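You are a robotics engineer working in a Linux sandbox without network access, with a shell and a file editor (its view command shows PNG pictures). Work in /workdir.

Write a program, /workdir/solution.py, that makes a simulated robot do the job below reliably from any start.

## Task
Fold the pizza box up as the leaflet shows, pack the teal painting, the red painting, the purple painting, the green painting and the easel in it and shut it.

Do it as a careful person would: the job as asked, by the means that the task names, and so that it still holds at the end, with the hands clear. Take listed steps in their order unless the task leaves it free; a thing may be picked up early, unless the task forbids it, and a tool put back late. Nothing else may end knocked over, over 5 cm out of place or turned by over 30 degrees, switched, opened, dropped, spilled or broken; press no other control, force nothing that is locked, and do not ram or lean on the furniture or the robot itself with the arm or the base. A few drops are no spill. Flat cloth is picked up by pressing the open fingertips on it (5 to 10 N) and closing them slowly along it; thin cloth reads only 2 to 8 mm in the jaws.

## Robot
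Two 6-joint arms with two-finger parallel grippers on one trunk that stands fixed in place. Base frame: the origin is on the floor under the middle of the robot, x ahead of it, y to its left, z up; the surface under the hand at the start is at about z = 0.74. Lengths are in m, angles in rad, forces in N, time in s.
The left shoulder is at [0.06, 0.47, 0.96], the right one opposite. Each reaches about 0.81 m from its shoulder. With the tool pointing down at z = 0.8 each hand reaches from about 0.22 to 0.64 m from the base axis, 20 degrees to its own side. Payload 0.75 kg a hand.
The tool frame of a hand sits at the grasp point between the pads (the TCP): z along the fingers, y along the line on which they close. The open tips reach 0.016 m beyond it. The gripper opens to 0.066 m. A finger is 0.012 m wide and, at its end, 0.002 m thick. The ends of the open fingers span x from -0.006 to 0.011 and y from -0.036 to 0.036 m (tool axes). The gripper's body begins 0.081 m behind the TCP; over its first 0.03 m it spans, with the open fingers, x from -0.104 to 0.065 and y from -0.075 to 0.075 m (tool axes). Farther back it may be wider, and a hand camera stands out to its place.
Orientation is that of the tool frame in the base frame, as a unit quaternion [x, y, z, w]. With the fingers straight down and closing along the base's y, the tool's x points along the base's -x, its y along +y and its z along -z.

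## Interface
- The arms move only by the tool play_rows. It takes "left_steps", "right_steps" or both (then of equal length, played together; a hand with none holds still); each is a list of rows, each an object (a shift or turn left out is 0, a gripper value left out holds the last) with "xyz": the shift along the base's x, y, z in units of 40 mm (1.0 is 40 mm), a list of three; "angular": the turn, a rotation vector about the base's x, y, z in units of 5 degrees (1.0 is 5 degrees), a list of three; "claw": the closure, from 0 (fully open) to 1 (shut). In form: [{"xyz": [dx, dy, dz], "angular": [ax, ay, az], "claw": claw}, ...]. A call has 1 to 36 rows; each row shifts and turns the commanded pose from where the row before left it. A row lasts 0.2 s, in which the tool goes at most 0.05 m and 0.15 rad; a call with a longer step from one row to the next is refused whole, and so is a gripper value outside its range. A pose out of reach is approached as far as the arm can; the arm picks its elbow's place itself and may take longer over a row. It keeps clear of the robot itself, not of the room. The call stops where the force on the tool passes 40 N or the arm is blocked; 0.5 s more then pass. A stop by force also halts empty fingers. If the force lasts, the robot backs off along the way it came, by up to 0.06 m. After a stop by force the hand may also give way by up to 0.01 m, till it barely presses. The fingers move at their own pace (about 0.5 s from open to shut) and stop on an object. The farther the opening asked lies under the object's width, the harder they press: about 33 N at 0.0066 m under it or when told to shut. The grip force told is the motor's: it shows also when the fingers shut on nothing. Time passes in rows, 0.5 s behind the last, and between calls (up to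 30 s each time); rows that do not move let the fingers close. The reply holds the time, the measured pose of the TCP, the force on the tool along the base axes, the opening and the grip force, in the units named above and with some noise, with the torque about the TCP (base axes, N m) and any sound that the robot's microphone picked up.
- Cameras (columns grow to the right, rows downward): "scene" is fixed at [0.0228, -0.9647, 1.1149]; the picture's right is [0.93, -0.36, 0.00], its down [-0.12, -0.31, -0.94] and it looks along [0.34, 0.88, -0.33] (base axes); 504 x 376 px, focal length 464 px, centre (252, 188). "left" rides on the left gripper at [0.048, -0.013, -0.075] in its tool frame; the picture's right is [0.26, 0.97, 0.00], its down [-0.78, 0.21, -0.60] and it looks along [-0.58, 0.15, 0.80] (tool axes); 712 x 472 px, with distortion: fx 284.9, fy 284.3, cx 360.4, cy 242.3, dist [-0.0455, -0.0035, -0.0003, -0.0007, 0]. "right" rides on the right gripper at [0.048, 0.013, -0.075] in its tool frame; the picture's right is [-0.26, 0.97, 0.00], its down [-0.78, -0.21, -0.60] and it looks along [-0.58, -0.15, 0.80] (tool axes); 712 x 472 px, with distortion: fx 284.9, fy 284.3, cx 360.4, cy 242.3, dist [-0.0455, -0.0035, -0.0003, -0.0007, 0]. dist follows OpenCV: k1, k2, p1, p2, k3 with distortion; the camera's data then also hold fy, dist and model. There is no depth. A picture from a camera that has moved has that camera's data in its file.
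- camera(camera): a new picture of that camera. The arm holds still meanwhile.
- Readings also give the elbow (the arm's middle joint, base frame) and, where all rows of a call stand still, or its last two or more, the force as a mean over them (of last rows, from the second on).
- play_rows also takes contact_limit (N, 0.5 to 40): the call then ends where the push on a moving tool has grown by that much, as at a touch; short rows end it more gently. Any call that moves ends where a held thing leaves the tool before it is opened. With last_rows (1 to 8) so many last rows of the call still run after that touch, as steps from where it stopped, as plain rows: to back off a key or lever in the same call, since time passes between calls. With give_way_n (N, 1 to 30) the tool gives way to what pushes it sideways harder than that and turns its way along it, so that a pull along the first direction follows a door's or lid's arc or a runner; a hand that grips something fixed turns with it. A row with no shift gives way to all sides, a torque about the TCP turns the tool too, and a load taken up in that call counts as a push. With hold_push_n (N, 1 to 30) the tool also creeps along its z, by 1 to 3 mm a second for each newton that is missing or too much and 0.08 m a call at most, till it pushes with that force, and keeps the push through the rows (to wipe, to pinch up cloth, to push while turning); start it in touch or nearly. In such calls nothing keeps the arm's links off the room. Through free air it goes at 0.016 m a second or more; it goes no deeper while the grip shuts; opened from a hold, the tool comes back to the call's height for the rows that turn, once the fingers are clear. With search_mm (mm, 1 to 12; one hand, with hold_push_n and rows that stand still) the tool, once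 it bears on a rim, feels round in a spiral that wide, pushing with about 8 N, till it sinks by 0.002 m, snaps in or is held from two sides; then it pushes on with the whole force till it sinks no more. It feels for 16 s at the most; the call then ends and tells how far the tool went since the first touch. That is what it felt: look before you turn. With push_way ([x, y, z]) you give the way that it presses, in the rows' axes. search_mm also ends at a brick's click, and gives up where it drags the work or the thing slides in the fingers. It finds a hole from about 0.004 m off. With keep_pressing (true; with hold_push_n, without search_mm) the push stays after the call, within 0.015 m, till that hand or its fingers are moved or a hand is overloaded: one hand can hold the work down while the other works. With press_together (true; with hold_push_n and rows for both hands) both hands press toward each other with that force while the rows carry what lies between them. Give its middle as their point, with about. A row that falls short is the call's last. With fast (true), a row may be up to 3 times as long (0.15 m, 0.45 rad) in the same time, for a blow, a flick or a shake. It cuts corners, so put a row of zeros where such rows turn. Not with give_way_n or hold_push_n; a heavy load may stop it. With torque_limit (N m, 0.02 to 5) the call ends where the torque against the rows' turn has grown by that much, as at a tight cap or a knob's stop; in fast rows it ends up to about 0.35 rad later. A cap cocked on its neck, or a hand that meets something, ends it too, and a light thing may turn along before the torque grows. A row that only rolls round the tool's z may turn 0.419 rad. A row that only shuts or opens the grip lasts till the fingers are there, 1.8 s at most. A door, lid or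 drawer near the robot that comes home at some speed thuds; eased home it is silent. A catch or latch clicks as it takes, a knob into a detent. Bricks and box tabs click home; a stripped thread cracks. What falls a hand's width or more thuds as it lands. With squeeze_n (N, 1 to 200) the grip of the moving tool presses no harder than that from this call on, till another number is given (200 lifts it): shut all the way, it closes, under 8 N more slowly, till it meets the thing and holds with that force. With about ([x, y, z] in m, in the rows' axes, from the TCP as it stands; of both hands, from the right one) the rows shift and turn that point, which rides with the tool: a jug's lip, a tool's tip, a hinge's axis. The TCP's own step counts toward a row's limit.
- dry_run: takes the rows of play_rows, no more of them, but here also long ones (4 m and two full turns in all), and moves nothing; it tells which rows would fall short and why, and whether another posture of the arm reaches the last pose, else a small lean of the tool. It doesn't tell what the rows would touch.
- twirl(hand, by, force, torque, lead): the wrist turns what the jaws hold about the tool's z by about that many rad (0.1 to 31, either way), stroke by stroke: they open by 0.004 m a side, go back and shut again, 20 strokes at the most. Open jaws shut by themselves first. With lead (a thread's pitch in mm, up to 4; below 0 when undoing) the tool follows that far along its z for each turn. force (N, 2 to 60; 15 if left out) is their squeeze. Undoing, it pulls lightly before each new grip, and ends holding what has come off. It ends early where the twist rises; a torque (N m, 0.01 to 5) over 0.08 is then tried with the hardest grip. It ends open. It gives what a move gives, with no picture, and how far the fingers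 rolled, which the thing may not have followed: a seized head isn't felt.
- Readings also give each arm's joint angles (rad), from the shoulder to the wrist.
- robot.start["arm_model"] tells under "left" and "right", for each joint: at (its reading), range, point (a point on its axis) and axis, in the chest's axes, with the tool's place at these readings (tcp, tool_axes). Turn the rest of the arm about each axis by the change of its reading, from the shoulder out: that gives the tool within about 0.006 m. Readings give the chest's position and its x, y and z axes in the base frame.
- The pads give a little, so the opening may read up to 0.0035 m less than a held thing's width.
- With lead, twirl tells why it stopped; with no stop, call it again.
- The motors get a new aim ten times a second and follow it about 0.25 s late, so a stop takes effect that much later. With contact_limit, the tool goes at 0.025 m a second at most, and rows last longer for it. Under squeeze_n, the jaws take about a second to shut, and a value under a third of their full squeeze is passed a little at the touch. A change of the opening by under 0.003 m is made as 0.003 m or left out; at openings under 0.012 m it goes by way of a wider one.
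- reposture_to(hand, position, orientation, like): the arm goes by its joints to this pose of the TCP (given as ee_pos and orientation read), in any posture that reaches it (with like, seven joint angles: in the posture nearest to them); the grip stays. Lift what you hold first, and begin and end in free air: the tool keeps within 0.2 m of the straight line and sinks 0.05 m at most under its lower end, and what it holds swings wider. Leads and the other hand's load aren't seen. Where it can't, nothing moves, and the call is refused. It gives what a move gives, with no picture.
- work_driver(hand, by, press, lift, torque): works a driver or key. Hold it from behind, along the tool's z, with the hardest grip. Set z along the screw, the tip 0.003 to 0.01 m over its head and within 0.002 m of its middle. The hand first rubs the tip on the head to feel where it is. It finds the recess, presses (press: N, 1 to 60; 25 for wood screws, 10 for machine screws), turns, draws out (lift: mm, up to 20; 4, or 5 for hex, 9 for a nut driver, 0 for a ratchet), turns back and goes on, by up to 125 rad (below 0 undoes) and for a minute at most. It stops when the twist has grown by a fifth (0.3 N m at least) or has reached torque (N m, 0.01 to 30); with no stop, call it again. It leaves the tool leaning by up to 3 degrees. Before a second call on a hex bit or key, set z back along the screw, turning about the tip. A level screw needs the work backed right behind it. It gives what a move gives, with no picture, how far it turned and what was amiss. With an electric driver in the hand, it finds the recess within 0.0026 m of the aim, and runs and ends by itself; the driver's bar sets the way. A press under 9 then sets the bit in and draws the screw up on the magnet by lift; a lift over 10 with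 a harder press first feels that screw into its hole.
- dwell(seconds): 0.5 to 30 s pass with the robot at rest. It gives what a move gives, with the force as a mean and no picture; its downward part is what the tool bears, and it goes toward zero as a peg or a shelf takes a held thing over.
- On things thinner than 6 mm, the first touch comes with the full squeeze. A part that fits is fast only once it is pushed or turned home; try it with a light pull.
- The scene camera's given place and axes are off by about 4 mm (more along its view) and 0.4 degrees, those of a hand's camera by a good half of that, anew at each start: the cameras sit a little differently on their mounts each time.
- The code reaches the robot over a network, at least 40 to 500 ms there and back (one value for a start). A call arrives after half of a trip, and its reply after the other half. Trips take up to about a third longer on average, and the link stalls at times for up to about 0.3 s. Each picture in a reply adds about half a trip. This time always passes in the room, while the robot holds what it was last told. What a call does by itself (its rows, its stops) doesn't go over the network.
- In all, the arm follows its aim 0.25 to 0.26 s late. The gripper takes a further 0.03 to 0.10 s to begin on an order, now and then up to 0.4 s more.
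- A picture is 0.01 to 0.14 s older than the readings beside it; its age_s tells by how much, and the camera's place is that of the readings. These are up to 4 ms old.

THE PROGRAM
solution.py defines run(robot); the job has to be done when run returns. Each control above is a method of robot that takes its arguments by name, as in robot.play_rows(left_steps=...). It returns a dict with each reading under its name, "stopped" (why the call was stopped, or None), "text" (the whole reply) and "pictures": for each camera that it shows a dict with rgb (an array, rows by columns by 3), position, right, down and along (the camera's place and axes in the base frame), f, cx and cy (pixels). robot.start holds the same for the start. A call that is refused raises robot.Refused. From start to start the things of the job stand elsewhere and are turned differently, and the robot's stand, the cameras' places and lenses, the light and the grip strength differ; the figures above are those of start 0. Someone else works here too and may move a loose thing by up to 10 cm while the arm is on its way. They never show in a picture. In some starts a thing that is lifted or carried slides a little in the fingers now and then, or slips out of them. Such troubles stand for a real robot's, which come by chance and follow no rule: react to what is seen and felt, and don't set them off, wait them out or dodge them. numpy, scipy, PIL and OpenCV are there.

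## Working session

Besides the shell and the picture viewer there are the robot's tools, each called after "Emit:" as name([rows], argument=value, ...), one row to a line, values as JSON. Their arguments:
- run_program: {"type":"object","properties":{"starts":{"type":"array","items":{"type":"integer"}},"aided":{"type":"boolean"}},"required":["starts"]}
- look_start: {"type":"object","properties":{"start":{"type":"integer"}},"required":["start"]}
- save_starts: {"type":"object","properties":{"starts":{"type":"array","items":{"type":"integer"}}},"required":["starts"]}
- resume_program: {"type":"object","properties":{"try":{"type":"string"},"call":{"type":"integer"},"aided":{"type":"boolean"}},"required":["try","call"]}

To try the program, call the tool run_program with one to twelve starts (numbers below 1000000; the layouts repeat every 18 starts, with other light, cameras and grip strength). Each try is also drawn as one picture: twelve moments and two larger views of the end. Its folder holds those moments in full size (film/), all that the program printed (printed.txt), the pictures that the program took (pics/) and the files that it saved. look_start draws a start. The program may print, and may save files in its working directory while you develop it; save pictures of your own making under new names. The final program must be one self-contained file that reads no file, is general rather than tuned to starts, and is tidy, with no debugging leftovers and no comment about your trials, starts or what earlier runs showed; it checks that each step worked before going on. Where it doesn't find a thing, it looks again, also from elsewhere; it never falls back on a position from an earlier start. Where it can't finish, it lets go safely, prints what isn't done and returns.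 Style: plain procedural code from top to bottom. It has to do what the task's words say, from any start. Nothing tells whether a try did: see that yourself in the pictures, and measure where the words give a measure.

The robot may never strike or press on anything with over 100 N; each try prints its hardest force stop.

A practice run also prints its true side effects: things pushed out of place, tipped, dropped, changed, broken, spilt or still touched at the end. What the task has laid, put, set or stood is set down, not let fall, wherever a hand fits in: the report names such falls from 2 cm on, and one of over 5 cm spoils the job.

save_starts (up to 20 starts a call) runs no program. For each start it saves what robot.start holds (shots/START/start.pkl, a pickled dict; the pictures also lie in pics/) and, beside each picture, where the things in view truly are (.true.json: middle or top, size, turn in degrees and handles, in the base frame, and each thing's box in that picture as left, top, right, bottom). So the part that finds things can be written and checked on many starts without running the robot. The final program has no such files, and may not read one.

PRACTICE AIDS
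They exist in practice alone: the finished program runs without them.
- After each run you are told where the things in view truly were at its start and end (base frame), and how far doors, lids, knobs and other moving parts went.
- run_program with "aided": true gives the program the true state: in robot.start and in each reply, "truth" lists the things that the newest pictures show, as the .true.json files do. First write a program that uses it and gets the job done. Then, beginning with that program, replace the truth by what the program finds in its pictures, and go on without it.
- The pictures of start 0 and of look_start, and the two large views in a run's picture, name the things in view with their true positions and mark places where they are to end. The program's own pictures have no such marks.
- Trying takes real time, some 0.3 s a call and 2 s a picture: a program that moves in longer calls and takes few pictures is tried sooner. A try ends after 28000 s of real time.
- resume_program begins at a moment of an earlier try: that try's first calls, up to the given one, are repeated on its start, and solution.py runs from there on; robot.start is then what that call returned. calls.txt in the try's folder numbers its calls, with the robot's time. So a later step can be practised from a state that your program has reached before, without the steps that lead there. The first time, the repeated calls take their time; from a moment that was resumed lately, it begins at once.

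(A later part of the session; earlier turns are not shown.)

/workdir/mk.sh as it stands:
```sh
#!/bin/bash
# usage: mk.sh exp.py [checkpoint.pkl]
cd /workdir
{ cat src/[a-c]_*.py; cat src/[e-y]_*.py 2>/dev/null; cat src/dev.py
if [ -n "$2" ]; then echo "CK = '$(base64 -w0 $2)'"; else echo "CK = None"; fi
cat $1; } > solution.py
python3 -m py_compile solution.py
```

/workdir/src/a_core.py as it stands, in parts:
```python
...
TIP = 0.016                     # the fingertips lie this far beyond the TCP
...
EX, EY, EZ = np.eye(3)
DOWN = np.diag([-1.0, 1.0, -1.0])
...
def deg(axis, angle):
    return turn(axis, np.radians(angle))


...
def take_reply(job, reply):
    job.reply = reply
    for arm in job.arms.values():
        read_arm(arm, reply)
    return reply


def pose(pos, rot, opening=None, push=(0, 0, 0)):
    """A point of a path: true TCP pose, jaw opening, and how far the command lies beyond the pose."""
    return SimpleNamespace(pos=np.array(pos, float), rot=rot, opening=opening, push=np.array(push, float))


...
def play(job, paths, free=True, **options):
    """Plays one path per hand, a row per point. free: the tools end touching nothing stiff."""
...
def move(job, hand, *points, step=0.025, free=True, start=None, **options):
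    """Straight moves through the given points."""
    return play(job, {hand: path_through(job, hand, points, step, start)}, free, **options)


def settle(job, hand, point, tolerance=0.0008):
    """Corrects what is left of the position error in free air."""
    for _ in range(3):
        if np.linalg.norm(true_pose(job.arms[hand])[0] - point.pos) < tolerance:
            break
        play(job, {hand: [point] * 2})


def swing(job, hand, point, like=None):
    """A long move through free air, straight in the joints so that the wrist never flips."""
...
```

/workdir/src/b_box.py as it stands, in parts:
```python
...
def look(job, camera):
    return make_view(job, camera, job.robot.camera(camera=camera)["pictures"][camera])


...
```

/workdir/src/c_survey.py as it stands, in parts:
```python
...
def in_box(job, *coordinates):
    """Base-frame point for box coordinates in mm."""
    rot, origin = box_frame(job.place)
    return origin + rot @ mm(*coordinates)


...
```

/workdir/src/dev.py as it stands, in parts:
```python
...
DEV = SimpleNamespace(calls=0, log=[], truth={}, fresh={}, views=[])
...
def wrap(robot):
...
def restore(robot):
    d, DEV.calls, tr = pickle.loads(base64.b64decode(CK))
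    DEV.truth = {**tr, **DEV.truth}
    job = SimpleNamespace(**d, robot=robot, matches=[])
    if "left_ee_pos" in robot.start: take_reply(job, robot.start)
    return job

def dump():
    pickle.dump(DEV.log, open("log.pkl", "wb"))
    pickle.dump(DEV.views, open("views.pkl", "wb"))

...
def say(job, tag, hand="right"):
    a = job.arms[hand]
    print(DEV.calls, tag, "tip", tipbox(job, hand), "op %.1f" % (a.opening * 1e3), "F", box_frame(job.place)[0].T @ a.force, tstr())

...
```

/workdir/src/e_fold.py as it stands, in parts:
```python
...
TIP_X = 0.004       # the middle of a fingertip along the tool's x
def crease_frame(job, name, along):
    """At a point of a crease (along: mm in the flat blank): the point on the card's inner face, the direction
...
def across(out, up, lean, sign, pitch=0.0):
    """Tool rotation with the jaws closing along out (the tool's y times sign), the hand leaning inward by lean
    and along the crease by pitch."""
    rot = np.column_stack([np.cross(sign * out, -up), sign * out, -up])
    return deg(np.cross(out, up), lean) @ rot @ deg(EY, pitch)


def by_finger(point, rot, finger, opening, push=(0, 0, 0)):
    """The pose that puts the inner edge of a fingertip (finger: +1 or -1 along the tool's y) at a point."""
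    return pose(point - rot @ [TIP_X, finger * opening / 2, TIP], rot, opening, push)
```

```bash
cd /workdir && cat src/b_box.py
```

```text
# ---------------------------------------------------------------- the box

# Box frame: origin on the table under the middle of the floor, y toward the slotted front wall, z up.
# Each panel: parent, a point of its crease, the crease's axis, its outline in the flat blank (mm),
# and which edges of the outline are cut. "far" is +x, "near" is -x.
CARD = 0.003


def make_panels():
    def whole(half):
        return half + [(-x, y) for x, y in half[::-1]]

    panels = {
        "floor": (None, (0, 0), (1, 0), whole([(96.5, -91.5), (96.5, 91.5)]), ()),
        "front": ("floor", (0, 91.5), (1, 0), whole([(98, 91.5), (98, 139.6)]), (0, 2)),
        "top": ("front", (0, 139.6), (1, 0), whole([(93.8, 139.6), (93.8, 146.3)]), (0, 2)),
        "inner": ("top", (0, 146.3), (1, 0), whole([(93.8, 146.3), (91.1, 192.6), (70, 192.6), (69, 195.6),
                                                    (36, 195.6), (35, 192.6)]), tuple(range(11))),
        "back": ("floor", (0, -91.5), (-1, 0), whole([(96.5, -139.6), (96.5, -91.5)]), (0, 2)),
        "lid": ("back", (0, -139.6), (-1, 0), whole([(93.3, -313.6), (93.3, -139.6)]), ()),
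        "flap": ("lid", (0, -313.6), (-1, 0), whole([(76, -354.3), (87.8, -313.6)]), (0, 2, 3))}
    for sign, name in ((1, "far"), (-1, "near")):
        for part, parent, point, axis, outline, cut in (
                ("side", "floor", (96.5, 0), (0, -sign), [(96.5, -88.2), (144.7, -88.2), (144.7, 88.2), (96.5, 88.2)], (1,)),
                ("front ear", name + " side", (0, 88.2), (1, 0),
                 [(99.1, 88.2), (142.8, 88.2), (142.8, 128.3), (132.9, 148.2), (99.1, 148.2)], (1, 2, 3, 4)),
                ("back ear", name + " side", (0, -88.2), (-1, 0),
                 [(99.4, -88.2), (142.9, -88.2), (142.9, -124.2), (133, -144), (99.4, -144)], (1, 2, 3, 4)),
                ("wing", "lid", (93.3, 0), (0, -sign), [(93.3, -306.9), (132.5, -291.7), (132.5, -190.3), (120, -166.9),
                                                        (110, -154.5), (101, -148.6), (93.3, -146.6)], (0, 1, 2, 3, 4, 5))):
            panels[name + " " + part] = (parent, (sign * point[0], point[1]), axis,
                                         [(sign * x, y) for x, y in outline], cut)
    made = {}
    for name, (parent, point, axis, outline, cut) in panels.items():
        outline = np.array(outline, float) / 1000
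        along = np.roll(outline, -1, axis=0) - outline
        sense = np.sign(np.sum(outline[:, 0] * along[:, 1] - outline[:, 1] * along[:, 0]))
        outward = sense * np.c_[along[:, 1], -along[:, 0]] / np.linalg.norm(along, axis=1)[:, None]
        made[name] = SimpleNamespace(parent=parent, pivot=np.r_[mm(*point), CARD / 2], axis=np.r_[axis, 0.0],
                                     outline=outline, outward=outward, cut=cut)
    return made


PANELS = make_panels()
CREASES = [name for name in PANELS if name != "floor"]


def box_frame(place):
    """Rotation and origin of the box frame for a place (x, y, yaw)."""
    return turn(EZ, place[2]), np.r_[place[:2], TABLE]


def panel_frames(place, folds):
    """For each panel the rotation and shift that take flat-blank points to the base frame (folds in degrees)."""
    frames = {"floor": box_frame(place)}
    for name in CREASES:
        panel = PANELS[name]
        rot, shift = frames[panel.parent]
        folded = rot @ deg(panel.axis, folds[name])
        frames[name] = folded, shift + (rot - folded) @ panel.pivot
    return frames


def edge_samples(name, edges, spacing):
    """Points along edges of a panel's outline, and the outward direction at each."""
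    panel, points, outward = PANELS[name], [np.zeros((0, 2))], [np.zeros((0, 2))]
    for index in edges:
        a, b = panel.outline[index], panel.outline[(index + 1) % len(panel.outline)]
        count = int(np.linalg.norm(b - a) / spacing)
        if count >= 2:
            points.append(a + (np.arange(count)[:, None] + 1) / (count + 1) * (b - a))
            outward.append(np.tile(panel.outward[index], (count, 1)))
    return np.vstack(points), np.vstack(outward)


def blank_outline():
    """Samples of the flat blank's outer outline (the narrow slits left out)."""
    parts = [edge_samples(name, panel.cut[:-1] if "ear" in name else panel.cut, 0.004)
             for name, panel in PANELS.items() if name not in ("front", "top", "back")]
    return np.vstack([part[0] for part in parts]), np.vstack([part[1] for part in parts])


# ---------------------------------------------------------------- pictures

def project(view, points, rot=None, pos=None):
    """Pixels of base-frame points, and whether each lies within the lens's field."""
    local = (points - (view.pos if pos is None else pos)) @ (view.rot if rot is None else rot)
    depth = np.maximum(local[..., 2], 1e-4)
    x, y = local[..., 0] / depth, local[..., 1] / depth
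    k1, k2, p1, p2, k3 = view.dist
    r2 = np.minimum(x * x + y * y, 3.6)
    gain = 1 + r2 * (k1 + r2 * (k2 + r2 * k3))
    u = (x * gain + 2 * p1 * x * y + p2 * (r2 + 2 * x * x)) * view.lens[0, 0] + view.lens[0, 2]
    v = (y * gain + p1 * (r2 + 2 * y * y) + 2 * p2 * x * y) * view.lens[1, 1] + view.lens[1, 2]
    height, width = view.rgb.shape[:2]
    seen = (local[..., 2] > 0.01) & (r2 < 3.5) & (u > 0) & (v > 0) & (u < width - 1) & (v < height - 1)
    return np.stack([u, v], axis=-1), seen


def sample(image, pixels, outside=np.nan):
    return map_coordinates(image, [pixels[..., 1], pixels[..., 0]], order=1, cval=outside)


def camera_pose(arm, view, flaw):
    """Where a hand's camera truly was, for given flaws of the arm."""
    pos, rot = chain(arm, view.q + joint_error(flaw, view.torques))[:2]
    return rot @ from_vec(flaw[11:14]) @ view.mount[0], pos + rot @ (view.mount[1] + flaw[8:11])


def make_view(job, camera, picture):
    rgb = np.asarray(picture["rgb"])[..., :3]
    smooth = cv2.GaussianBlur(rgb.astype(np.float32), (0, 0), 0.7)
    total = smooth.sum(axis=2)
    view = SimpleNamespace(
        camera=camera, rgb=rgb, smooth=smooth, light=total / 3, warmth=(smooth[..., 0] - smooth[..., 2]) / (total + 30),
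        lens=np.array([[picture["f"], 0, picture["cx"]], [0, picture.get("fy", picture["f"]), picture["cy"]], [0, 0, 1]]),
        dist=np.array(picture.get("dist", [0] * 5), float), pos=np.array(picture["position"], float),
        rot=nearest_rotation(np.array([picture["right"], picture["down"], picture["along"]], float).T))
    black = (view.light < 75) & (view.warmth < 0.06)
    view.hidden = cv2.dilate(cv2.morphologyEx(black.astype(np.uint8), cv2.MORPH_OPEN, np.ones((5, 5))),
                             np.ones((5, 5))).astype(np.float32)
    if camera in job.arms:
        arm = job.arms[camera]
        view.q, view.torques = arm.q.copy(), weight_torques(arm, arm.q)
        view.mount = arm.read[1].T @ view.rot, arm.read[1].T @ (view.pos - arm.read[0])
        view.rot, view.pos = camera_pose(arm, view, arm.flaw)
    return view


def look(job, camera):
    return make_view(job, camera, job.robot.camera(camera=camera)["pictures"][camera])


def top_down(view, image, xs, ys, height):
    """An image resampled on a level plane: rows along the base's x, columns along its y."""
    grid = np.stack([*np.meshgrid(xs, ys, indexing="ij"), np.full((len(xs), len(ys)), height)], axis=-1)
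    pixels, seen = project(view, grid)
    pixels = pixels.astype(np.float32)
    seen &= cv2.remap(view.hidden, pixels[..., 0], pixels[..., 1], cv2.INTER_LINEAR) < 0.5
    return cv2.remap(image, pixels[..., 0], pixels[..., 1], cv2.INTER_LINEAR), seen


def search_blank(views):
    """Coarse place of the flat blank: its shape is matched against the brown areas on the table."""
    cell = 0.006
    xs, ys = np.arange(-0.25, 1.05, cell), np.arange(-1.1, 0.75, cell)
    votes = np.zeros((len(xs), len(ys)), np.float32)
    for view in views:
        warmth, seen = top_down(view, view.warmth, xs, ys, TABLE)
        seen &= np.hypot(*np.meshgrid(xs - view.pos[0], ys - view.pos[1], indexing="ij")) < 0.55
        if seen.sum() > 500:
            low, high = np.percentile(warmth[seen], [10, 90])
            votes += seen * np.clip((warmth - (low + high) / 2) / 0.03, -1, 1)
    votes, best = np.clip(votes, -1, 1), (-np.inf, None)
    for yaw in np.radians(np.arange(-180, 180, 5)):
        shape = np.zeros((141, 141), np.uint8)
        for panel in PANELS.values():
            corners = panel.outline @ turn(EZ, yaw)[:2, :2].T / cell + 70
            cv2.fillPoly(shape, [np.round(corners[:, ::-1]).astype(np.int32)], 1)
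        template = 2.0 * shape - cv2.dilate(shape, np.ones((11, 11)))
        score = cv2.matchTemplate(votes, template.astype(np.float32), cv2.TM_CCORR)
        row, column = np.unravel_index(score.argmax(), score.shape)
        if score.max() > best[0]:
            best = score.max(), np.array([xs[row + 70], ys[column + 70], yaw])
    return best[1]


def find_edges(view, pixels, normals, reach):
    """Along each normal, the offset of the strongest step from card to table, and whether there is one."""
    offsets = np.arange(-reach - 2, reach + 2.01, 0.5)
    line = pixels[:, None] + offsets[None, :, None] * normals[:, None]
    profile = np.where(sample(view.hidden, line, 1) > 0, np.nan, sample(view.warmth, line))
    drop, offsets = np.nan_to_num(profile[:, :-4] - profile[:, 4:]), offsets[2:-2]
    peak = np.clip((drop * (1 - 0.3 * np.abs(offsets) / reach)).argmax(axis=1), 1, len(offsets) - 2)
    before, at, after = (drop[np.arange(len(peak)), peak + shift] for shift in (-1, 0, 1))
    fine = 0.5 * np.clip(0.5 * (before - after) / np.minimum(before - 2 * at + after, -1e-9), -1, 1)
    return offsets[peak] + fine, (at > 0.025) & (before > 0) & (after > 0)


def edge_normals(view, points, along, outward, rot=None, pos=None):
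    """Pixels of edge points, unit normals of the edges in the picture (outward), and which are in view."""
    pixels, seen = project(view, points, rot, pos)
    tangent = project(view, points + 0.001 * along, rot, pos)[0] - pixels
    normals = np.c_[tangent[:, 1], -tangent[:, 0]] / (np.linalg.norm(tangent, axis=1)[:, None] + 1e-9)
    facing = ((project(view, points + 0.001 * outward, rot, pos)[0] - pixels) * normals).sum(axis=1)
    return pixels, normals * np.where(facing < 0, -1, 1)[:, None], seen


def register_blank(view, place, reaches, nudge=(0, 0, 0)):
    """Fits the camera's pose to the flat blank's outline; returns the matched edges and their share."""
    flat, flat_out = blank_outline()
    box_rot, box_pos = box_frame(place)
    outward = np.c_[flat_out, np.zeros(len(flat))] @ box_rot.T
    rot, pos = from_vec(nudge) @ view.rot, view.pos
    for reach in reaches:
        facing = ((pos - box_pos - np.c_[flat, np.zeros(len(flat))] @ box_rot.T) * outward).sum(axis=1) > 0
        local = np.c_[flat, np.where(facing, 0, CARD)]
        points = local @ box_rot.T + box_pos
        pixels, normals, seen = edge_normals(view, points, np.cross(EZ, outward), outward, rot, pos)
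        seen &= sample(view.hidden, pixels, 1) == 0
        offsets, found = find_edges(view, pixels, normals, reach)
        found &= seen
        target = (pixels + offsets[:, None] * normals)[found]

        def misses(x):
            r, p = from_vec(x[:3]) @ rot, pos + x[3:]
            edges = ((project(view, points[found], r, p)[0] - target) * normals[found]).sum(axis=1)
            return np.r_[edges, (p - view.pos) * reach / 0.06, to_vec(r @ view.rot.T) * reach / 0.3]

        fit = least_squares(misses, np.zeros(6), loss="cauchy", f_scale=reach / 4, x_scale=[1, 1, 1, 0.3, 0.3, 0.3],
                            max_nfev=12)
        rot, pos = from_vec(fit.x[:3]) @ rot, pos + fit.x[3:]
    good = np.abs(fit.fun[:-6]) < 1.0
    return SimpleNamespace(view=view, local=local[found][good], target=target[good], normals=normals[found][good],
                           count=good.sum(), share=good.sum() / max(seen.sum(), 1))


def match_blank(view, place, sure):
    """register_blank from several first guesses; None if the outline is not there."""
    best = register_blank(view, place, (12, 8, 5, 3) if sure else (40, 30, 20, 12, 8, 5, 3))
    for nudge in np.vstack([np.zeros(3), 0.07 * np.eye(3), -0.07 * np.eye(3)]):
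        if best.share > 0.75:
            break
        other = register_blank(view, place, (40, 30, 20, 12, 8, 5, 3), nudge)
        best = other if other.count > best.count else best
    return best if best.share > 0.55 and best.count > 50 else None


def fit_flaws(job):
    """Joint zeros, flex and camera mounts of both arms, and the blank's places, from all matched outlines."""
    arms = [job.arms[hand] for hand in HANDS]
    first = np.r_[arms[0].flaw, arms[1].flaw, np.ravel(job.places)]

    def misses(x):
        flaws, rows = dict(zip(HANDS, x[:28].reshape(2, 14))), []
        for index, match in job.matches:
            view, (box_rot, box_pos) = match.view, box_frame(x[28:].reshape(-1, 3)[index])
            rot, pos = camera_pose(job.arms[view.camera], view, flaws[view.camera])
            pixels = project(view, match.local @ box_rot.T + box_pos, rot, pos)[0]
            rows.append(((pixels - match.target) * match.normals).sum(axis=1) * np.sqrt(12 / match.count))
        return np.concatenate(rows + [(flaw - FLAW_GUESS) / FLAW_SPREAD for flaw in flaws.values()]
                              + [(x[28:] - first[28:]) / 0.1])

    x = least_squares(misses, first, x_scale=np.r_[FLAW_SPREAD, FLAW_SPREAD, [0.01] * (len(first) - 28)], max_nfev=10).x
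    arms[0].flaw, arms[1].flaw = x[:14], x[14:28]
    job.places = list(x[28:].reshape(-1, 3))
    job.place = job.places[-1]
```

```bash
cd /workdir && cat src/c_survey.py src/e_fold.py src/dev.py && cat dev/x1.py dev/x2.py
```

```text
# ---------------------------------------------------------------- finding the blank, calibrating

def make_job(robot):
    job = SimpleNamespace(robot=robot, reply=robot.start, arms={hand: make_arm(robot.start, hand) for hand in HANDS},
                          folds=dict.fromkeys(CREASES, 0.0), matches=[], places=[], place=None)
    return job


def in_box(job, *coordinates):
    """Base-frame point for box coordinates in mm."""
    rot, origin = box_frame(job.place)
    return origin + rot @ mm(*coordinates)


def viewpoint(target, distance, heading, pitch, opening=0.0, roll=0.0):
    """A pose whose camera sees the target above the fingertips. The tool is turned by heading about the
    vertical; at pitch 0 it points down, above 0 it points toward where the camera looks."""
    rot = deg(EZ, heading) @ deg(EY, -pitch) @ deg(EX, roll) @ DOWN
    return pose(target - rot @ (distance * unit([-0.3, 0, 0.95]) + [0.048, 0, -0.075]), rot, opening)


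def park(job, hand):
    side = 1 if hand == "left" else -1
    swing(job, hand, pose([0.33, side * 0.42, 1.02], DOWN))


def calibrate_from(job, hand, point):
    """Takes one picture of the flat blank for the calibration."""
    if reachable(job.arms[hand], point) is None:
        return False
    swing(job, hand, point)
    match = match_blank(look(job, hand), job.place, sure=sum(m.view.camera == hand for _, m in job.matches) >= 3)
    if match:
        job.matches.append((len(job.places) - 1, match))
        fit_flaws(job)
    return match is not None


def survey(job):
    """Finds the blank, and with it as the pattern finds how the right arm's readings are off."""
    park(job, "left")
    views = []
    for x, y in ((0.36, -0.28), (0.36, -0.12), (0.36, -0.45), (0.44, -0.28)):
        swing(job, "right", pose([x, y, 1.0], deg(EY, 12) @ DOWN, 0.0))
        views.append(look(job, "right"))
        job.place = search_blank(views)
        match = match_blank(views[-1], job.place, sure=False)
        if match and match.count > 150:
            break
    else:
        raise Failed("the flat box was not found")
    job.places, job.matches = [job.place], [(0, match)]
    fit_flaws(job)
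    good = 0
    for x, y, distance, heading, pitch, roll in (
            (0, -40, 0.30, 60, 0, 0), (0, 60, 0.24, 100, 15, 0), (0, 100, 0.22, 40, 10, 20), (0, 80, 0.22, 0, 25, 0),
            (0, 20, 0.24, -20, -15, -20), (0, -120, 0.24, -80, 10, 0), (0, -220, 0.22, -120, -10, 0),
            (0, -200, 0.24, -30, 10, 20), (0, 0, 0.26, 150, -15, 0)):
        good += calibrate_from(job, "right", viewpoint(in_box(job, x, y, 0), distance, heading, pitch, roll=roll))
    if good < 4:
        raise Failed("the flat box could not be measured")


# ---------------------------------------------------------------- folding

TIP_X = 0.004       # the middle of a fingertip along the tool's x


def crease_frame(job, name, along):
    """At a point of a crease (along: mm in the flat blank): the point on the card's inner face, the direction
    out toward the panel as if it were not folded, and the parent's inner normal."""
    panel = PANELS[name]
    rot, shift = panel_frames(job.place, job.folds)[panel.parent]
    point = panel.pivot + np.abs(panel.axis) * along / 1000 + [0, 0, CARD / 2]
    return rot @ point + shift, rot @ np.cross(EZ, panel.axis), rot[:, 2]


def across(out, up, lean, sign, pitch=0.0):
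    """Tool rotation with the jaws closing along out (the tool's y times sign), the hand leaning inward by lean
    and along the crease by pitch."""
    rot = np.column_stack([np.cross(sign * out, -up), sign * out, -up])
    return deg(np.cross(out, up), lean) @ rot @ deg(EY, pitch)


def by_finger(point, rot, finger, opening, push=(0, 0, 0)):
    """The pose that puts the inner edge of a fingertip (finger: +1 or -1 along the tool's y) at a point."""
    return pose(point - rot @ [TIP_X, finger * opening / 2, TIP], rot, opening, push)


# ---------------------------------------------------------------- dev helpers
import pickle, base64, time
np.set_printoptions(suppress=True, precision=1, linewidth=220)
NAMES = {"front wall": "front", "wall top": "top", "inner wall": "inner", "back wall": "back", "lid": "lid", "lid flap": "flap"}
for _a, _b in (("left", "far"), ("right", "near")):
    for _c, _d in (("side", "side"), ("front ear", "front ear"), ("back ear", "back ear"), ("lid wing", "wing")):
        NAMES[_a + " " + _c] = _b + " " + _d
DEV = SimpleNamespace(calls=0, log=[], truth={}, fresh={}, views=[])

def note_truth(reply):
    if "truth" in reply:
        DEV.fresh = {t["name"]: t for t in reply["truth"]}
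        DEV.truth.update(DEV.fresh)

def true_place():
    b = DEV.truth["pizza box"]
    return np.r_[b["centre"][:2], np.radians(b["yaw"] % 360 - 180)]

def true_folds():
    return {NAMES[n[10:]]: t["now"] for n, t in DEV.fresh.items() if "now" in t}

def tstr():
    if "pizza box" not in DEV.truth: return ""
    b = DEV.truth["pizza box"]
    sh = lambda n: "".join(w[0] for w in n.split()) if " " in n else n
    return "box %.0f %.0f %.0f yaw %.0f tilt %s | " % (*(np.array(b["centre"]) * 1e3), b["yaw"] % 360 - 180, b["tilt"]) + " ".join("%s=%.0f" % (sh(n), v) for n, v in sorted(true_folds().items()) if abs(v) > 0.5)

def wrap(robot):
    def mk(name):
        def call(**kw):
            r = getattr(robot, name)(**kw)
            DEV.calls += 1
            note_truth(r)
            if r.get("stopped"): print("  STOP", DEV.calls, r["stopped"][:150])
            for line in r["text"].split("\n"):
                if "sound" in line or "hear" in line or "short" in line: print("  TXT", DEV.calls, line[:200])
            DEV.log.append((DEV.calls, name, {k: v for k, v in r.items() if k not in ("pictures", "text")}))
            return r
        return call
    note_truth(robot.start)
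    return SimpleNamespace(start=robot.start, Refused=robot.Refused, **{n: mk(n) for n in ("play_rows", "camera", "dwell", "dry_run", "reposture_to")})

def checkpoint(job, name):
    d = {k: v for k, v in vars(job).items() if k not in ("robot", "reply", "matches")}
    pickle.dump((d, DEV.calls, DEV.truth), open("ck_%s.pkl" % name, "wb"))
    print("CHECKPOINT", name, "call", DEV.calls, "t %.0f" % job.reply["time_s"], tstr())

def restore(robot):
    d, DEV.calls, tr = pickle.loads(base64.b64decode(CK))
    DEV.truth = {**tr, **DEV.truth}
    job = SimpleNamespace(**d, robot=robot, matches=[])
    if "left_ee_pos" in robot.start: take_reply(job, robot.start)
    return job

def dump():
    pickle.dump(DEV.log, open("log.pkl", "wb"))
    pickle.dump(DEV.views, open("views.pkl", "wb"))

def tipbox(job, hand):
    p, r = true_pose(job.arms[hand]); R, t = box_frame(job.place)
    return R.T @ (p + TIP * r[:, 2] - t) * 1e3

def say(job, tag, hand="right"):
    a = job.arms[hand]
    print(DEV.calls, tag, "tip", tipbox(job, hand), "op %.1f" % (a.opening * 1e3), "F", box_frame(job.place)[0].T @ a.force, tstr())

_look = look
def look(job, camera):
    v = _look(job, camera)
    DEV.views.append(dict(call=DEV.calls, camera=camera, rgb=v.rgb, lens=v.lens, dist=v.dist, pos=v.pos, rot=v.rot, truth=dict(DEV.truth), fresh=list(DEV.fresh),
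                          place=getattr(job, "place", None), folds=dict(getattr(job, "folds", {})), hands={h: (*true_pose(a), a.opening) for h, a in job.arms.items()}))
    return v

def run(robot):
    job = make_job(wrap(robot)); t0=time.time()
    survey(job)
    print('place',job.place*1e3,true_place()*1e3,[ (m.count,round(m.share,2)) for _,m in job.matches],time.time()-t0)
    print(np.degrees(job.arms['right'].flaw[:8])*10,job.arms['right'].flaw[8:]*1e3)
    park(job,'right')
    for x, y, distance, heading, pitch, roll in ((0,100,0.3,-60,10,0),(0,120,0.24,-100,20,0),(0,120,0.22,-20,10,-25),(0,130,0.22,-70,35,0),(0,150,0.24,-130,10,20),(0,150,0.22,20,0,-30)):
        print(calibrate_from(job,'left',viewpoint(in_box(job,x,y,0),distance,heading,pitch,roll=roll)))
    print(np.degrees(job.arms['left'].flaw[:8])*10,job.arms['left'].flaw[8:]*1e3)
    park(job,'left')
    checkpoint(job,'cal')
    rng=np.random.default_rng(0)
    swing(job,'right',pose([0.38,-0.2,0.86],DOWN))
    for k in range(12):
        pt=pose(np.array([0.38,-0.2,0.86])+rng.normal(size=3)*[0.03,0.003][k%2],from_vec(rng.normal(size=3)*0.2)@DOWN) if k%2==0 else pose(pt.pos+rng.normal(size=3)*0.003,pt.rot)
        move(job,'right',pt); e=true_pose(job.arms['right'])[0]-pt.pos; c=DEV.calls
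        settle(job,'right',pt); print(e*1e3,(true_pose(job.arms['right'])[0]-pt.pos)*1e3,DEV.calls-c)
    # gripper portraits
    swing(job,'right',pose([0.36,-0.08,0.88],DOWN,0.066))
    swing(job,'left',viewpoint(np.array([0.36,-0.08,0.95]),0.27,-90,62,opening=0.066))
    for hd,op in((0,0.066),(90,0.066),(90,0.0),(180-20,0.0),(-90,0.03)):
        swing(job,'right',pose([0.36,-0.08,0.88],deg(EZ,hd)@DOWN,op)); look(job,'left'); look(job,'right')
    dump()

def roll_path(A,out,up,sign,l0,l1,op,push,dl,cmd=0):
    n=int(abs(l1-l0)/dl)+1; P=[]
    for l in np.linspace(l0,l1,n+1)[1:]:
        q=by_finger(A,across(out,up,l,sign),-sign,op,-push*up); q.opening=cmd; P.append(q)
    return P
def run(robot):
    job = restore(wrap(robot)); h='right'; arm=job.arms[h]
    name='near side'; sign=1; push=0.0045; inset=0.005; sq=6
    c,out,up=crease_frame(job,name,0)
    swing(job,h,by_finger(c+0.1*up,across(out,up,0,1),-1,0.06)); look(job,h)
    A=c-inset*out
    R=across(out,up,-3,sign); op=0.053+inset
    p=by_finger(A+0.006*up,R,-sign,op); move(job,h,p); settle(job,h,p)
    move(job,h,by_finger(A,R,-sign,op,-push*up),step=0.004,free=False); say(job,'down')
    lean=-3
    for stroke in range(3):
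        th=np.radians(true_folds()[name]); op=inset+0.0485*np.cos(th)+0.0015*np.sin(th)
        if stroke==2: op=0.003
        p0=by_finger(A,across(out,up,lean,sign),-sign,arm.opening,-push*up)
        p=by_finger(A,across(out,up,lean,sign),-sign,op,-push*up); P=between(p0,p,0.002); 
        P[-1].opening=0
        play(job,{h:P+P[-1:]*3},free=False,squeeze_n=sq); say(job,'squeeze')
        l1=(32,35,18)[stroke]
        play(job,{h:roll_path(A,out,up,sign,lean,l1,arm.opening,push,7)},free=False); say(job,'lean'); look(job,'scene')
        p0=by_finger(A,across(out,up,l1,sign),-sign,arm.opening,-push*up)
        op=min(0.066,arm.opening+0.012)
        p=by_finger(A,across(out,up,l1,sign),-sign,op,-push*up)
        move(job,h,p,step=0.003,free=False,start=p0); say(job,'open')
        lean=0
        play(job,{h:roll_path(A,out,up,sign,l1,lean,op,push,7,op)},free=False); say(job,'back')
    q=by_finger(A+0.06*up,across(out,up,0,sign),-sign,op); move(job,h,q,step=0.01); say(job,'up')
    job.robot.dwell(seconds=10); look(job,h); say(job,'wait')
    look(job,'scene')
    dump()
```

View /workdir/start0/pics/000_scene.png

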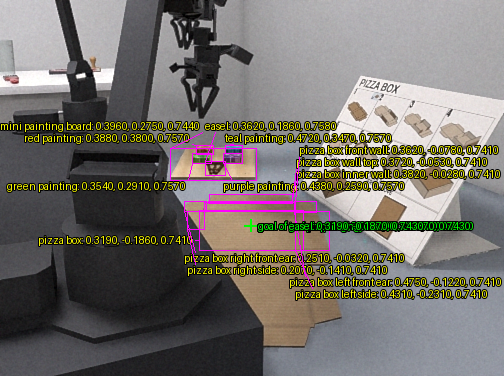

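```bash
cd /workdir && ls runs/010_start16 runs/010_start16/pics runs/009_start16/pics tmp pics && cat runs/009_start16/printed.txt runs/010_start16/printed.txt && python3 -c "
import json
d=json.load(open('shots/16/pics/000_scene.true.json'))
print(json.dumps(d)[:6000])"
```

```text
pics:

runs/009_start16/pics:
052_right.json
052_right.png
081_scene.json
081_scene.png

runs/010_start16:
calls.txt
film
film.png
log.pkl
pics
printed.txt
solution.py
views.pkl

runs/010_start16/pics:
052_right.json
052_right.png
059_scene.json
059_scene.png
065_scene.json
065_scene.png
071_scene.json
071_scene.png
077_right.json
077_right.png
078_scene.json
078_scene.png

tmp:
a.png
b.png
ba.pkl
ba.py
calib.pkl
calib.py
cam.py
kfit.py
lag.py
lag2.py
lag3.py
m_left_0.png
m_left_1.png
m_right_0.png
m_right_1.png
m_scene_0.png
m_scene_1.png
mont.py
port.py
rect.py
-- near side 0.007 2 0.006 (5, 12, 22, 35) 0.008
42 down tip [-119.9    3.8   -0.1] op 58.5 F [-6.5 -4.1 29.6] box 383 -211 741 yaw 9 tilt 0 | 
43 squeeze tip [-117.2    3.9    0.1] op 53.1 F [-10.3  -7.7  21. ] box 384 -211 741 yaw 9 tilt 0 | 
44 lean 5 tip [-116.6    4.1    3.8] op 52.8 F [-11.   -8.5  21.8] box 384 -211 741 yaw 9 tilt 0 | ns=9
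45 lean 12 tip [-111.5    4.6    5.9] op 39.6 F [ 1.  -1.9  7.9] box 383 -211 741 yaw 9 tilt 0 | 
46 lean 22 tip [-114.7    4.     6.6] op 15.3 F [-6.4 -2.6  2.3] box 377 -210 742 yaw 10 tilt 0 | 
47 open tip [-122.4    7.8   14.4] op 65.7 F [ 4.9  5.3 -1.1] box 390 -210 741 yaw 9 tilt 0 | 
48 up tip [-130.3    5.    44.4] op 66.0 F [ 6.6  4.4 -6.1] box 390 -210 742 yaw 9 tilt 0 | 
-- near side 0.008 5 0.006 (5, 12, 22, 35) 0.008
54 down tip [-118.4    3.5   -0.2] op 59.1 F [-3.8 -3.  28.6] box 390 -210 741 yaw 9 tilt 0 | 
55 squeeze tip [-116.8    3.6    0.1] op 55.5 F [-6.7 -3.5 10.6] box 390 -210 741 yaw 9 tilt 0 | 
56 lean 5 tip [-116.6    3.9    3.8] op 54.9 F [-12.   -8.7  24.1] box 390 -210 741 yaw 9 tilt 0 | ns=10
57 lean 12 tip [-115.6    3.9    7.3] op 54.6 F [-10.   -8.2  21.2] box 390 -210 741 yaw 9 tilt 0 | ns=18
58 lean 22 tip [-111.     3.9   10.3] op 42.9 F [-1.2 -1.2 10.2] box 388 -210 741 yaw 9 tilt 0 | ns=6
59 lean 35 tip [-112.4    3.1   12. ] op 15.9 F [-7.1 -3.6  3.1] box 385 -210 742 yaw 10 tilt 0 | ns=6
60 open tip [-117.2    5.9   22. ] op 65.7 F [ 2.2  0.9 -1.6] box 390 -209 741 yaw 9 tilt 0 | ns=6
61 up tip [-127.4    3.8   52.2] op 66.0 F [ 4.9  3.1 -6.7] box 390 -209 742 yaw 9 tilt 0 | ns=6
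41 down tip [-121.     1.8    0.1] op 59.1 F [-4.  -3.7 12.1] box 383 -211 741 yaw 9 tilt 0 | 
42 squeeze tip [-118.3    3.6    0.3] op 48.3 F [-4.1 -5.1  9.7] box 385 -211 741 yaw 8 tilt 0 | 
43 lean tip [-111.6    3.3   13.1] op 22.2 F [-4.7 -3.1  3.6] box 387 -210 742 yaw 9 tilt 0 | 
45 open tip [-107.8    4.    11.1] op 33.3 F [3.3 1.1 2.3] box 388 -210 741 yaw 9 tilt 0 | 
46 back tip [-110.2    6.9    1.7] op 34.5 F [2.8 3.5 0.7] box 388 -210 742 yaw 9 tilt 0 | 
47 squeeze tip [-116.1    6.3    2. ] op 32.4 F [ 3.2  2.9 -1. ] box 386 -210 742 yaw 9 tilt 0 | 
48 lean tip [-103.8    3.5    8.7] op 0.0 F [-5.9 -4.   2.9] box 388 -210 742 yaw 9 tilt 0 | 
50 open tip [-95.6   4.2   5.6] op 11.1 F [ 4.3  2.3 -2.4] box 390 -209 741 yaw 10 tilt 0 | 
51 back tip [-96.8   6.5   1.9] op 11.7 F [4.2 2.9 1.6] box 390 -209 741 yaw 10 tilt 0 | 
52 squeeze tip [-95.2   4.2   1.7] op 0.9 F [-10.  -6.  15.] box 391 -209 741 yaw 10 tilt 0 | 
53 lean tip [-94.7   4.5   2.3] op 0.0 F [-7.8 -5.  10.1] box 391 -209 741 yaw 10 tilt 0 | 
55 open tip [-97.1   4.9   4.1] op 11.4 F [3.4 3.9 0.5] box 393 -207 741 yaw 10 tilt 0 | 
56 back tip [-97.1   5.1   2. ] op 12.6 F [3.6 4.  1. ] box 393 -207 741 yaw 10 tilt 0 | 
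57 up tip [-96.6   3.6  62.1] op 12.0 F [ 0.7  0.1 -6.8] box 393 -207 742 yaw 10 tilt 0 | 
59 wait tip [-96.6   3.6  62.1] op 12.0 F [ 0.7  0.1 -6.8] box 393 -207 742 yaw 10 tilt 0 | 
{"time_s": 0.0, "things": [{"name": "pizza box", "centre": [0.383, -0.211, 0.741], "size": [0.193, 0.183, 0.003], "yaw": -171.0, "tilt": 0, "foot_top_z": [0.74, 0.743], "box": [248, 184, 345, 237]}, {"name": "teal painting", "centre": [0.462, 0.14, 0.757], "size": [0.05, 0.05, 0.016], "yaw": -74.0, "tilt": 0, "foot_top_z": [0.749, 0.765], "box": [176, 286, 214, 316]}, {"name": "pizza box inside", "top": [0.384, -0.213, 0.743], "size": [0.166, 0.146], "yaw": -171.0}, {"name": "red painting", "centre": [0.487, 0.054, 0.757], "size": [0.05, 0.05, 0.016], "yaw": -73.0, "tilt": 0, "foot_top_z": [0.749, 0.765], "box": [187, 252, 220, 278]}, {"name": "purple painting", "centre": [0.553, 0.167, 0.757], "size": [0.05, 0.05, 0.016], "yaw": -75.0, "tilt": 0, "foot_top_z": [0.749, 0.765], "box": [114, 284, 156, 314]}, {"name": "green painting", "centre": [0.579, 0.081, 0.757], "size": [0.05, 0.05, 0.016], "yaw": -72.0, "tilt": 0, "foot_top_z": [0.749, 0.765], "box": [132, 251, 167, 275]}, {"name": "easel", "centre": [0.657, 0.151, 0.758], "size": [0.052, 0.08, 0.018], "yaw": -74.0, "tilt": 0, "foot_top_z": [0.749, 0.767], "box": [61, 264, 116, 292]}, {"name": "pizza box front wall", "centre": [0.366, -0.097, 0.741], "moves": "turns", "axis": [0.99, 0.15, 0.0], "pivot": [0.369, -0.121, 0.741], "now": -0.0, "shut_open": [90.0, 0.0], "box": [242, 226, 345, 252]}, {"name": "pizza box wall top", "centre": [0.362, -0.07, 0.741], "moves": "turns", "axis": [0.99, 0.15, 0.0], "pivot": [0.362, -0.073, 0.741], "now": -0.0, "shut_open": [90.0, 0.0], "box": [244, 240, 343, 252]}, {"name": "pizza box left side", "centre":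 [0.503, -0.193, 0.741], "moves": "turns", "axis": [0.15, -0.99, 0.0], "pivot": [0.479, -0.197, 0.741], "now": 0.0, "shut_open": [90.0, 0.0], "box": [225, 183, 262, 226]}, {"name": "pizza box right side", "centre": [0.264, -0.23, 0.741], "moves": "turns", "axis": [-0.15, 0.99, 0.0], "pivot": [0.288, -0.226, 0.741], "now": 0.0, "shut_open": [90.0, 0.0], "box": [344, 192, 369, 239]}, {"name": "pizza box inner wall", "centre": [0.358, -0.043, 0.741], "handles": [[0.355, -0.028, 0.741]], "moves": "turns", "axis": [0.99, 0.15, 0.0], "pivot": [0.361, -0.067, 0.741], "now": 0.0, "shut_open": [90.0, 0.0], "box": [240, 242, 342, 269]}, {"name": "pizza box back wall", "centre": [0.401, -0.326, 0.741], "moves": "turns", "axis": [-0.99, -0.15, 0.0], "pivot": [0.397, -0.302, 0.741], "now": -0.0, "shut_open": [90.0, 0.0], "box": [263, 175, 345, 192]}, {"name": "pizza box left front ear", "centre": [0.485, -0.077, 0.741], "handles": [[0.472, -0.056, 0.741]], "moves": "turns", "axis": [0.99, 0.15, 0.0], "pivot": [0.49, -0.106, 0.741], "now": -0.0, "shut_open": [90.0, 0.0], "box": [221, 223, 246, 243]}, {"name": "pizza box right front ear", "centre": [0.246, -0.114, 0.741], "handles": [[0.247, -0.09, 0.741]], "moves": "turns", "axis": [0.99, 0.15, 0.0], "pivot": [0.25, -0.143, 0.741], "now": -0.0, "shut_open": [90.0, 0.0], "box": [346, 235, 369, 256]}, {"name": "pizza box left back ear", "centre": [0.52, -0.307, 0.741], "handles": [[0.513, -0.329, 0.741]], "moves": "turns", "axis": [-0.99, -0.15, 0.0], "pivot": [0.517, -0.28, 0.741], "now": 0.0, "shut_open": [90.0, 0.0], "box": [244, 173, 265, 185]}]}
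```

```bash
cd /workdir && cat > dev/x3.py <<'EOF'

def roll_path(A,out,up,sign,l0,l1,op,push,dl,cmd=0):
    n=int(abs(l1-l0)/dl)+1; P=[]
    for l in np.linspace(l0,l1,n+1)[1:]:
        q=by_finger(A,across(out,up,l,sign),-sign,op,-push*up); q.opening=cmd; P.append(q)
    return P
def trial(job,h,name,sign,width,push,inset,sq,l0,l1,dl,along=0):
    arm=job.arms[h]; print('--',name,push,inset,sq,l0,l1,dl)
    c,out,up=crease_frame(job,name,along)
    swing(job,h,by_finger(c+0.1*up,across(out,up,0,sign),-sign,0.066)); look(job,h)
    A=c-inset*out
    R=across(out,up,l0,sign); op=min(width+inset+0.004,0.066)
    p=by_finger(A+0.006*up,R,-sign,op); move(job,h,p); settle(job,h,p)
    move(job,h,by_finger(A,R,-sign,op,-push*up),step=0.004,free=False); say(job,'down')
    p=by_finger(A,R,-sign,width+inset,-push*up); p.opening=0
    play(job,{h:[p]*3},free=False,squeeze_n=sq); say(job,'squeeze')
    play(job,{h:roll_path(A,out,up,sign,l0,l1,arm.opening,push,dl)},free=False); say(job,'lean')
    job.robot.dwell(seconds=1); take_reply(job,job.robot.dwell(seconds=0.5)); say(job,'wait')
    p=by_finger(A,across(out,up,l1,sign),-sign,0.066,-push*up)
    play(job,{h:[p]*2},free=False); say(job,'open')
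    q=by_finger(A+0.06*up,across(out,up,l1,sign),-sign,0.066); move(job,h,q,step=0.01); say(job,'up')
def run(robot):
    job = restore(wrap(robot)); h='right'
    trial(job,h,'near side',1,0.0482,0.007,0.010,5,-3,28,8)
    trial(job,h,'far side',-1,0.0482,0.007,0.010,8,-3,28,8)
    trial(job,h,'far wing',-1,0.0392,0.007,0.012,5,-3.3,25,8,along=-240)
    trial(job,h,'flap',-1,0.0407,0.007,0.012,8,-3.3,25,8,along=20)
    dump()
EOF
./mk.sh dev/x3.py runs/007_start16/ck_cal.pkl
```

```text
(no output)
```

Emit:
resume_program(try="007_start16", call=36, aided=true)

```text
start 16: the program ran to its end; ended at 174 s after 52 calls; force stops 0; side effects: none; picture: runs/011_start16/film.png
truly, at the start (base frame, m): pizza box middle [0.383, -0.211, 0.741], turned -171.0 degrees; teal painting middle [0.462, 0.14, 0.757], turned -74.0 degrees; pizza box inside top [0.384, -0.213, 0.743], turned -171.0 degrees; red painting middle [0.487, 0.054, 0.757], turned -73.0 degrees; purple painting middle [0.553, 0.167, 0.757], turned -75.0 degrees; green painting middle [0.579, 0.081, 0.757], turned -72.0 degrees; easel middle [0.657, 0.151, 0.758], turned -74.0 degrees; pizza box front wall middle [0.366, -0.097, 0.741], turned to -0.0 degrees (shut 90.0, open 0.0); pizza box wall top middle [0.362, -0.07, 0.741], turned to -0.0 degrees (shut 90.0, open 0.0); pizza box left side middle [0.503, -0.193, 0.741], turned to 0.0 degrees (shut 90.0, open 0.0); pizza box right side middle [0.264, -0.23, 0.741], turned to 0.0 degrees (shut 90.0, open 0.0); pizza box inner wall middle [0.358, -0.043, 0.741], turned to 0.0 degrees (shut 90.0, open 0.0); pizza box back wall middle [0.401, -0.326, 0.741], turned to -0.0 degrees (shut 90.0, open 0.0); pizza box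 left front ear middle [0.485, -0.077, 0.741], turned to -0.0 degrees (shut 90.0, open 0.0); pizza box right front ear middle [0.246, -0.114, 0.741], turned to -0.0 degrees (shut 90.0, open 0.0); pizza box left back ear middle [0.52, -0.307, 0.741], turned to 0.0 degrees (shut 90.0, open 0.0)
truly, at the end (base frame, m): pizza box middle [0.375, -0.2, 0.742], turned -170.0 degrees; teal painting middle [0.463, 0.141, 0.757], turned -74.0 degrees; pizza box inside top [0.375, -0.201, 0.743], turned -170.0 degrees; red painting middle [0.488, 0.055, 0.757], turned -73.0 degrees; easel middle [0.658, 0.152, 0.758], turned -74.0 degrees; pizza box lid flap middle [0.435, -0.526, 0.742], turned to 0.0 degrees (shut 90.0, open 0.0); pizza box lid middle [0.416, -0.422, 0.741], turned to 0.0 degrees (shut 90.0, open 0.0); pizza box left lid wing middle [0.525, -0.405, 0.742], turned to 0.0 degrees (shut 90.0, open 0.0); pizza box right lid wing middle [0.308, -0.445, 0.742], turned to 0.0 degrees (shut 90.0, open 0.0); pizza box back wall middle [0.396, -0.313, 0.742], turned to -0.0 degrees (shut 90.0, open 0.0); pizza box left back ear middle [0.514, -0.291, 0.742], turned to 0.0 degrees (shut 90.0, open 0.0); pizza box right back ear middle [0.278, -0.335, 0.747], turned to 0.0 degrees (shut 90.0, open 0.0); box leaflet middle [0.709, -0.308, 0.873], turned -92.0 degrees; pizza box left side middle [0.494, -0.178, 0.742], turned to 0.0 degrees (shut 90.0, open 0.0); pizza box right side middle [0.257, -0.221, 0.747], turned to 14.2 degrees (shut 90.0, open 0.0)
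truly, parts that move: pizza box front wall turns from 90 (shut) to 0 (open) degrees: -0 at the start, -0 to 0.1 on the way, 0 at the end; pizza box wall top turns from 90 (shut) to 0 (open) degrees: -0 at the start, -0 to -0 on the way, 0 at the end; pizza box left side turns from 90 (shut) to 0 (open) degrees: 0 at the start, 0 to 0 on the way, 0 at the end; pizza box right side turns from 90 (shut) to 0 (open) degrees: 0 at the start, 0 to 34.1 on the way, 14.2 at the end; pizza box inner wall turns from 90 (shut) to 0 (open) degrees: 0 at the start, 0 to 0 on the way, 0 at the end; pizza box back wall turns from 90 (shut) to 0 (open) degrees: -0 at the start, -0 to -0 on the way, -0 at the end; pizza box left front ear turns from 90 (shut) to 0 (open) degrees: -0 at the start, -0 to -0 on the way, 0 at the end; pizza box right front ear turns from 90 (shut) to 0 (open) degrees: -0 at the start, -0 to -0 on the way, 0 at the end
-- near side 0.007 0.01 5 -3 28 8
43 down tip [-116.4    4.8   -0.2] op 61.5 F [-9.4 -7.1 23.3] box 384 -211 742 yaw 9 tilt 0 | 
44 squeeze tip [-113.8    5.5    0.2] op 51.9 F [-6.4 -3.   5.3] box 388 -210 741 yaw 9 tilt 0 | 
45 lean tip [-110.3    6.1   13.7] op 49.2 F [-8.2 -5.2 12.5] box 388 -210 741 yaw 9 tilt 0 | ns=34
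47 wait tip [-110.2    6.2   13.8] op 49.2 F [-8.3 -5.3 13.5] box 388 -210 741 yaw 9 tilt 0 | ns=34
48 open tip [-113.9    7.3   18.2] op 65.4 F [6.1 4.1 2.3] box 390 -209 741 yaw 9 tilt 0 | ns=14
49 up tip [-113.9    4.7   79.9] op 66.0 F [ 0.6  0.8 -6.2] box 390 -209 742 yaw 9 tilt 0 | ns=14
-- far side 0.007 0.01 8 -3 28 8
56 down tip [120.7   5.5   3. ] op 62.4 F [-3.8 -2.2  9.9] box 394 -209 742 yaw 10 tilt 0 | ns=14
57 squeeze tip [121.3   6.    2.8] op 45.6 F [11.   4.1  0.2] box 389 -211 742 yaw 11 tilt 0 | ns=14
58 lean tip [108.5   5.3   8. ] op 21.3 F [ 8.1  4.1 -4.8] box 384 -213 741 yaw 11 tilt 0 | ns=14
60 wait tip [108.1   5.3   8. ] op 0.0 F [ 6.4  4.1 -5.4] box 384 -213 742 yaw 11 tilt 0 | ns=14
61 open tip [120.    4.4  18.8] op 66.0 F [-1.2 -1.3 -1.9] box 380 -214 741 yaw 12 tilt 0 | ns=14
62 up tip [115.9   5.8  77.5] op 66.0 F [ 3.   1.9 -6.2] box 380 -214 742 yaw 12 tilt 0 | ns=14
-- far wing 0.007 0.012 5 -3.3 25 8
69 down tip [ 112.  -235.9    2.2] op 54.9 F [-11.8   0.8  16.6] box 383 -214 742 yaw 12 tilt 0 | 
70 squeeze tip [ 114.4 -237.     2.1] op 40.5 F [ 8.6 -0.2  1.3] box 382 -214 742 yaw 12 tilt 0 | 
71 lean tip [ 103.1 -236.4    5.7] op 12.9 F [ 6.4 -0.7 -4.8] box 380 -213 742 yaw 11 tilt 0 | 
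73 wait tip [ 102.8 -236.3    5.8] op 0.0 F [ 6.2 -0.6 -4.2] box 380 -213 742 yaw 11 tilt 0 | 
74 open tip [ 115.1 -237.1   18.6] op 66.0 F [-6.4  0.3  1.5] box 377 -213 742 yaw 10 tilt 0 | 
75 up tip [ 112.3 -235.7   75.2] op 66.0 F [ 2.1 -0.3 -7.1] box 377 -213 742 yaw 10 tilt 0 | 
-- flap 0.007 0.012 8 -3.3 25 8
82 down tip [  23.7 -330.9   -0.5] op 55.8 F [-11.    3.2  15.9] box 377 -213 742 yaw 10 tilt 0 | 
83 squeeze tip [  26.4 -331.9    0.3] op 44.4 F [ 1.9 -2.9  0.5] box 377 -213 741 yaw 10 tilt 0 | flap=1
84 lean tip [  23.6 -321.7    5.4] op 0.0 F [ 1.7 -0.1  1.7] box 376 -205 742 yaw 10 tilt 0 | 
86 wait tip [  23.2 -321.5    5. ] op 0.0 F [-1.5  0.4  1.9] box 376 -205 742 yaw 10 tilt 0 | 
87 open tip [  24.2 -339.1   16. ] op 65.1 F [-0.2 -2.7  4. ] box 375 -200 742 yaw 10 tilt 0 | 
88 up tip [  24.5 -330.7   76.3] op 66.0 F [ 0.1 -0.6 -5.7] box 375 -200 742 yaw 10 tilt 0 |
```

```bash
cd /workdir && python3 - <<'EOF'
s=open('src/dev.py').read()
s=s.replace('''if k not in ("pictures", "text")}))''','''if k not in ("pictures", "text", "truth")},
                            {h: (a.command, a.side.copy(), a.lag.copy()) for h, a in DEV.job.arms.items()} if DEV.job else None))''')
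s=s.replace("views=[])","views=[], job=None)")
s=s.replace('''    if "left_ee_pos" in robot.start: take_reply(job, robot.start)
''','''    if "left_ee_pos" in robot.start: take_reply(job, robot.start)
    DEV.job = job
''')
open('src/dev.py','w').write(s)
EOF
cat > dev/x4.py <<'EOF'

def run(robot):
    job = restore(wrap(robot)); h='right'; arm=job.arms[h]; rng=np.random.default_rng(1)
    for X,Y,hd,lean in ((-100,230,0,0),(0,0,90,0),(80,0,0,15),(0,-200,-60,-20),(70,-280,0,0),(-70,-120,30,20)):
        p0=in_box(job,X,Y,0 if Y>200 else 3); R=deg(EZ,hd)@deg(EX,lean)@DOWN
        P=lambda z,push=(0,0,0): pose(p0+z*EZ-R@[TIP_X,0,TIP],R,0.0,push)
        swing(job,h,P(0.08)); look(job,h); move(job,h,P(0.008)); settle(job,h,P(0.008))
        print('--',X,Y,hd,lean)
        for z in (6,4,2,0,-2,-4,-6,-8):
            play(job,{h:[P(max(z,0)/1000,(0,0,min(z,0)/1000))]*3},free=False); say(job,'z %d'%z)
        for z in (-6,-4,-2,0):
            play(job,{h:[P(max(z,0)/1000,(0,0,min(z,0)/1000))]*3},free=False); say(job,'z %d'%z)
        move(job,h,P(0.08))
    dump()
EOF
./mk.sh dev/x4.py runs/007_start16/ck_cal.pkl
```

```text
(no output)
```

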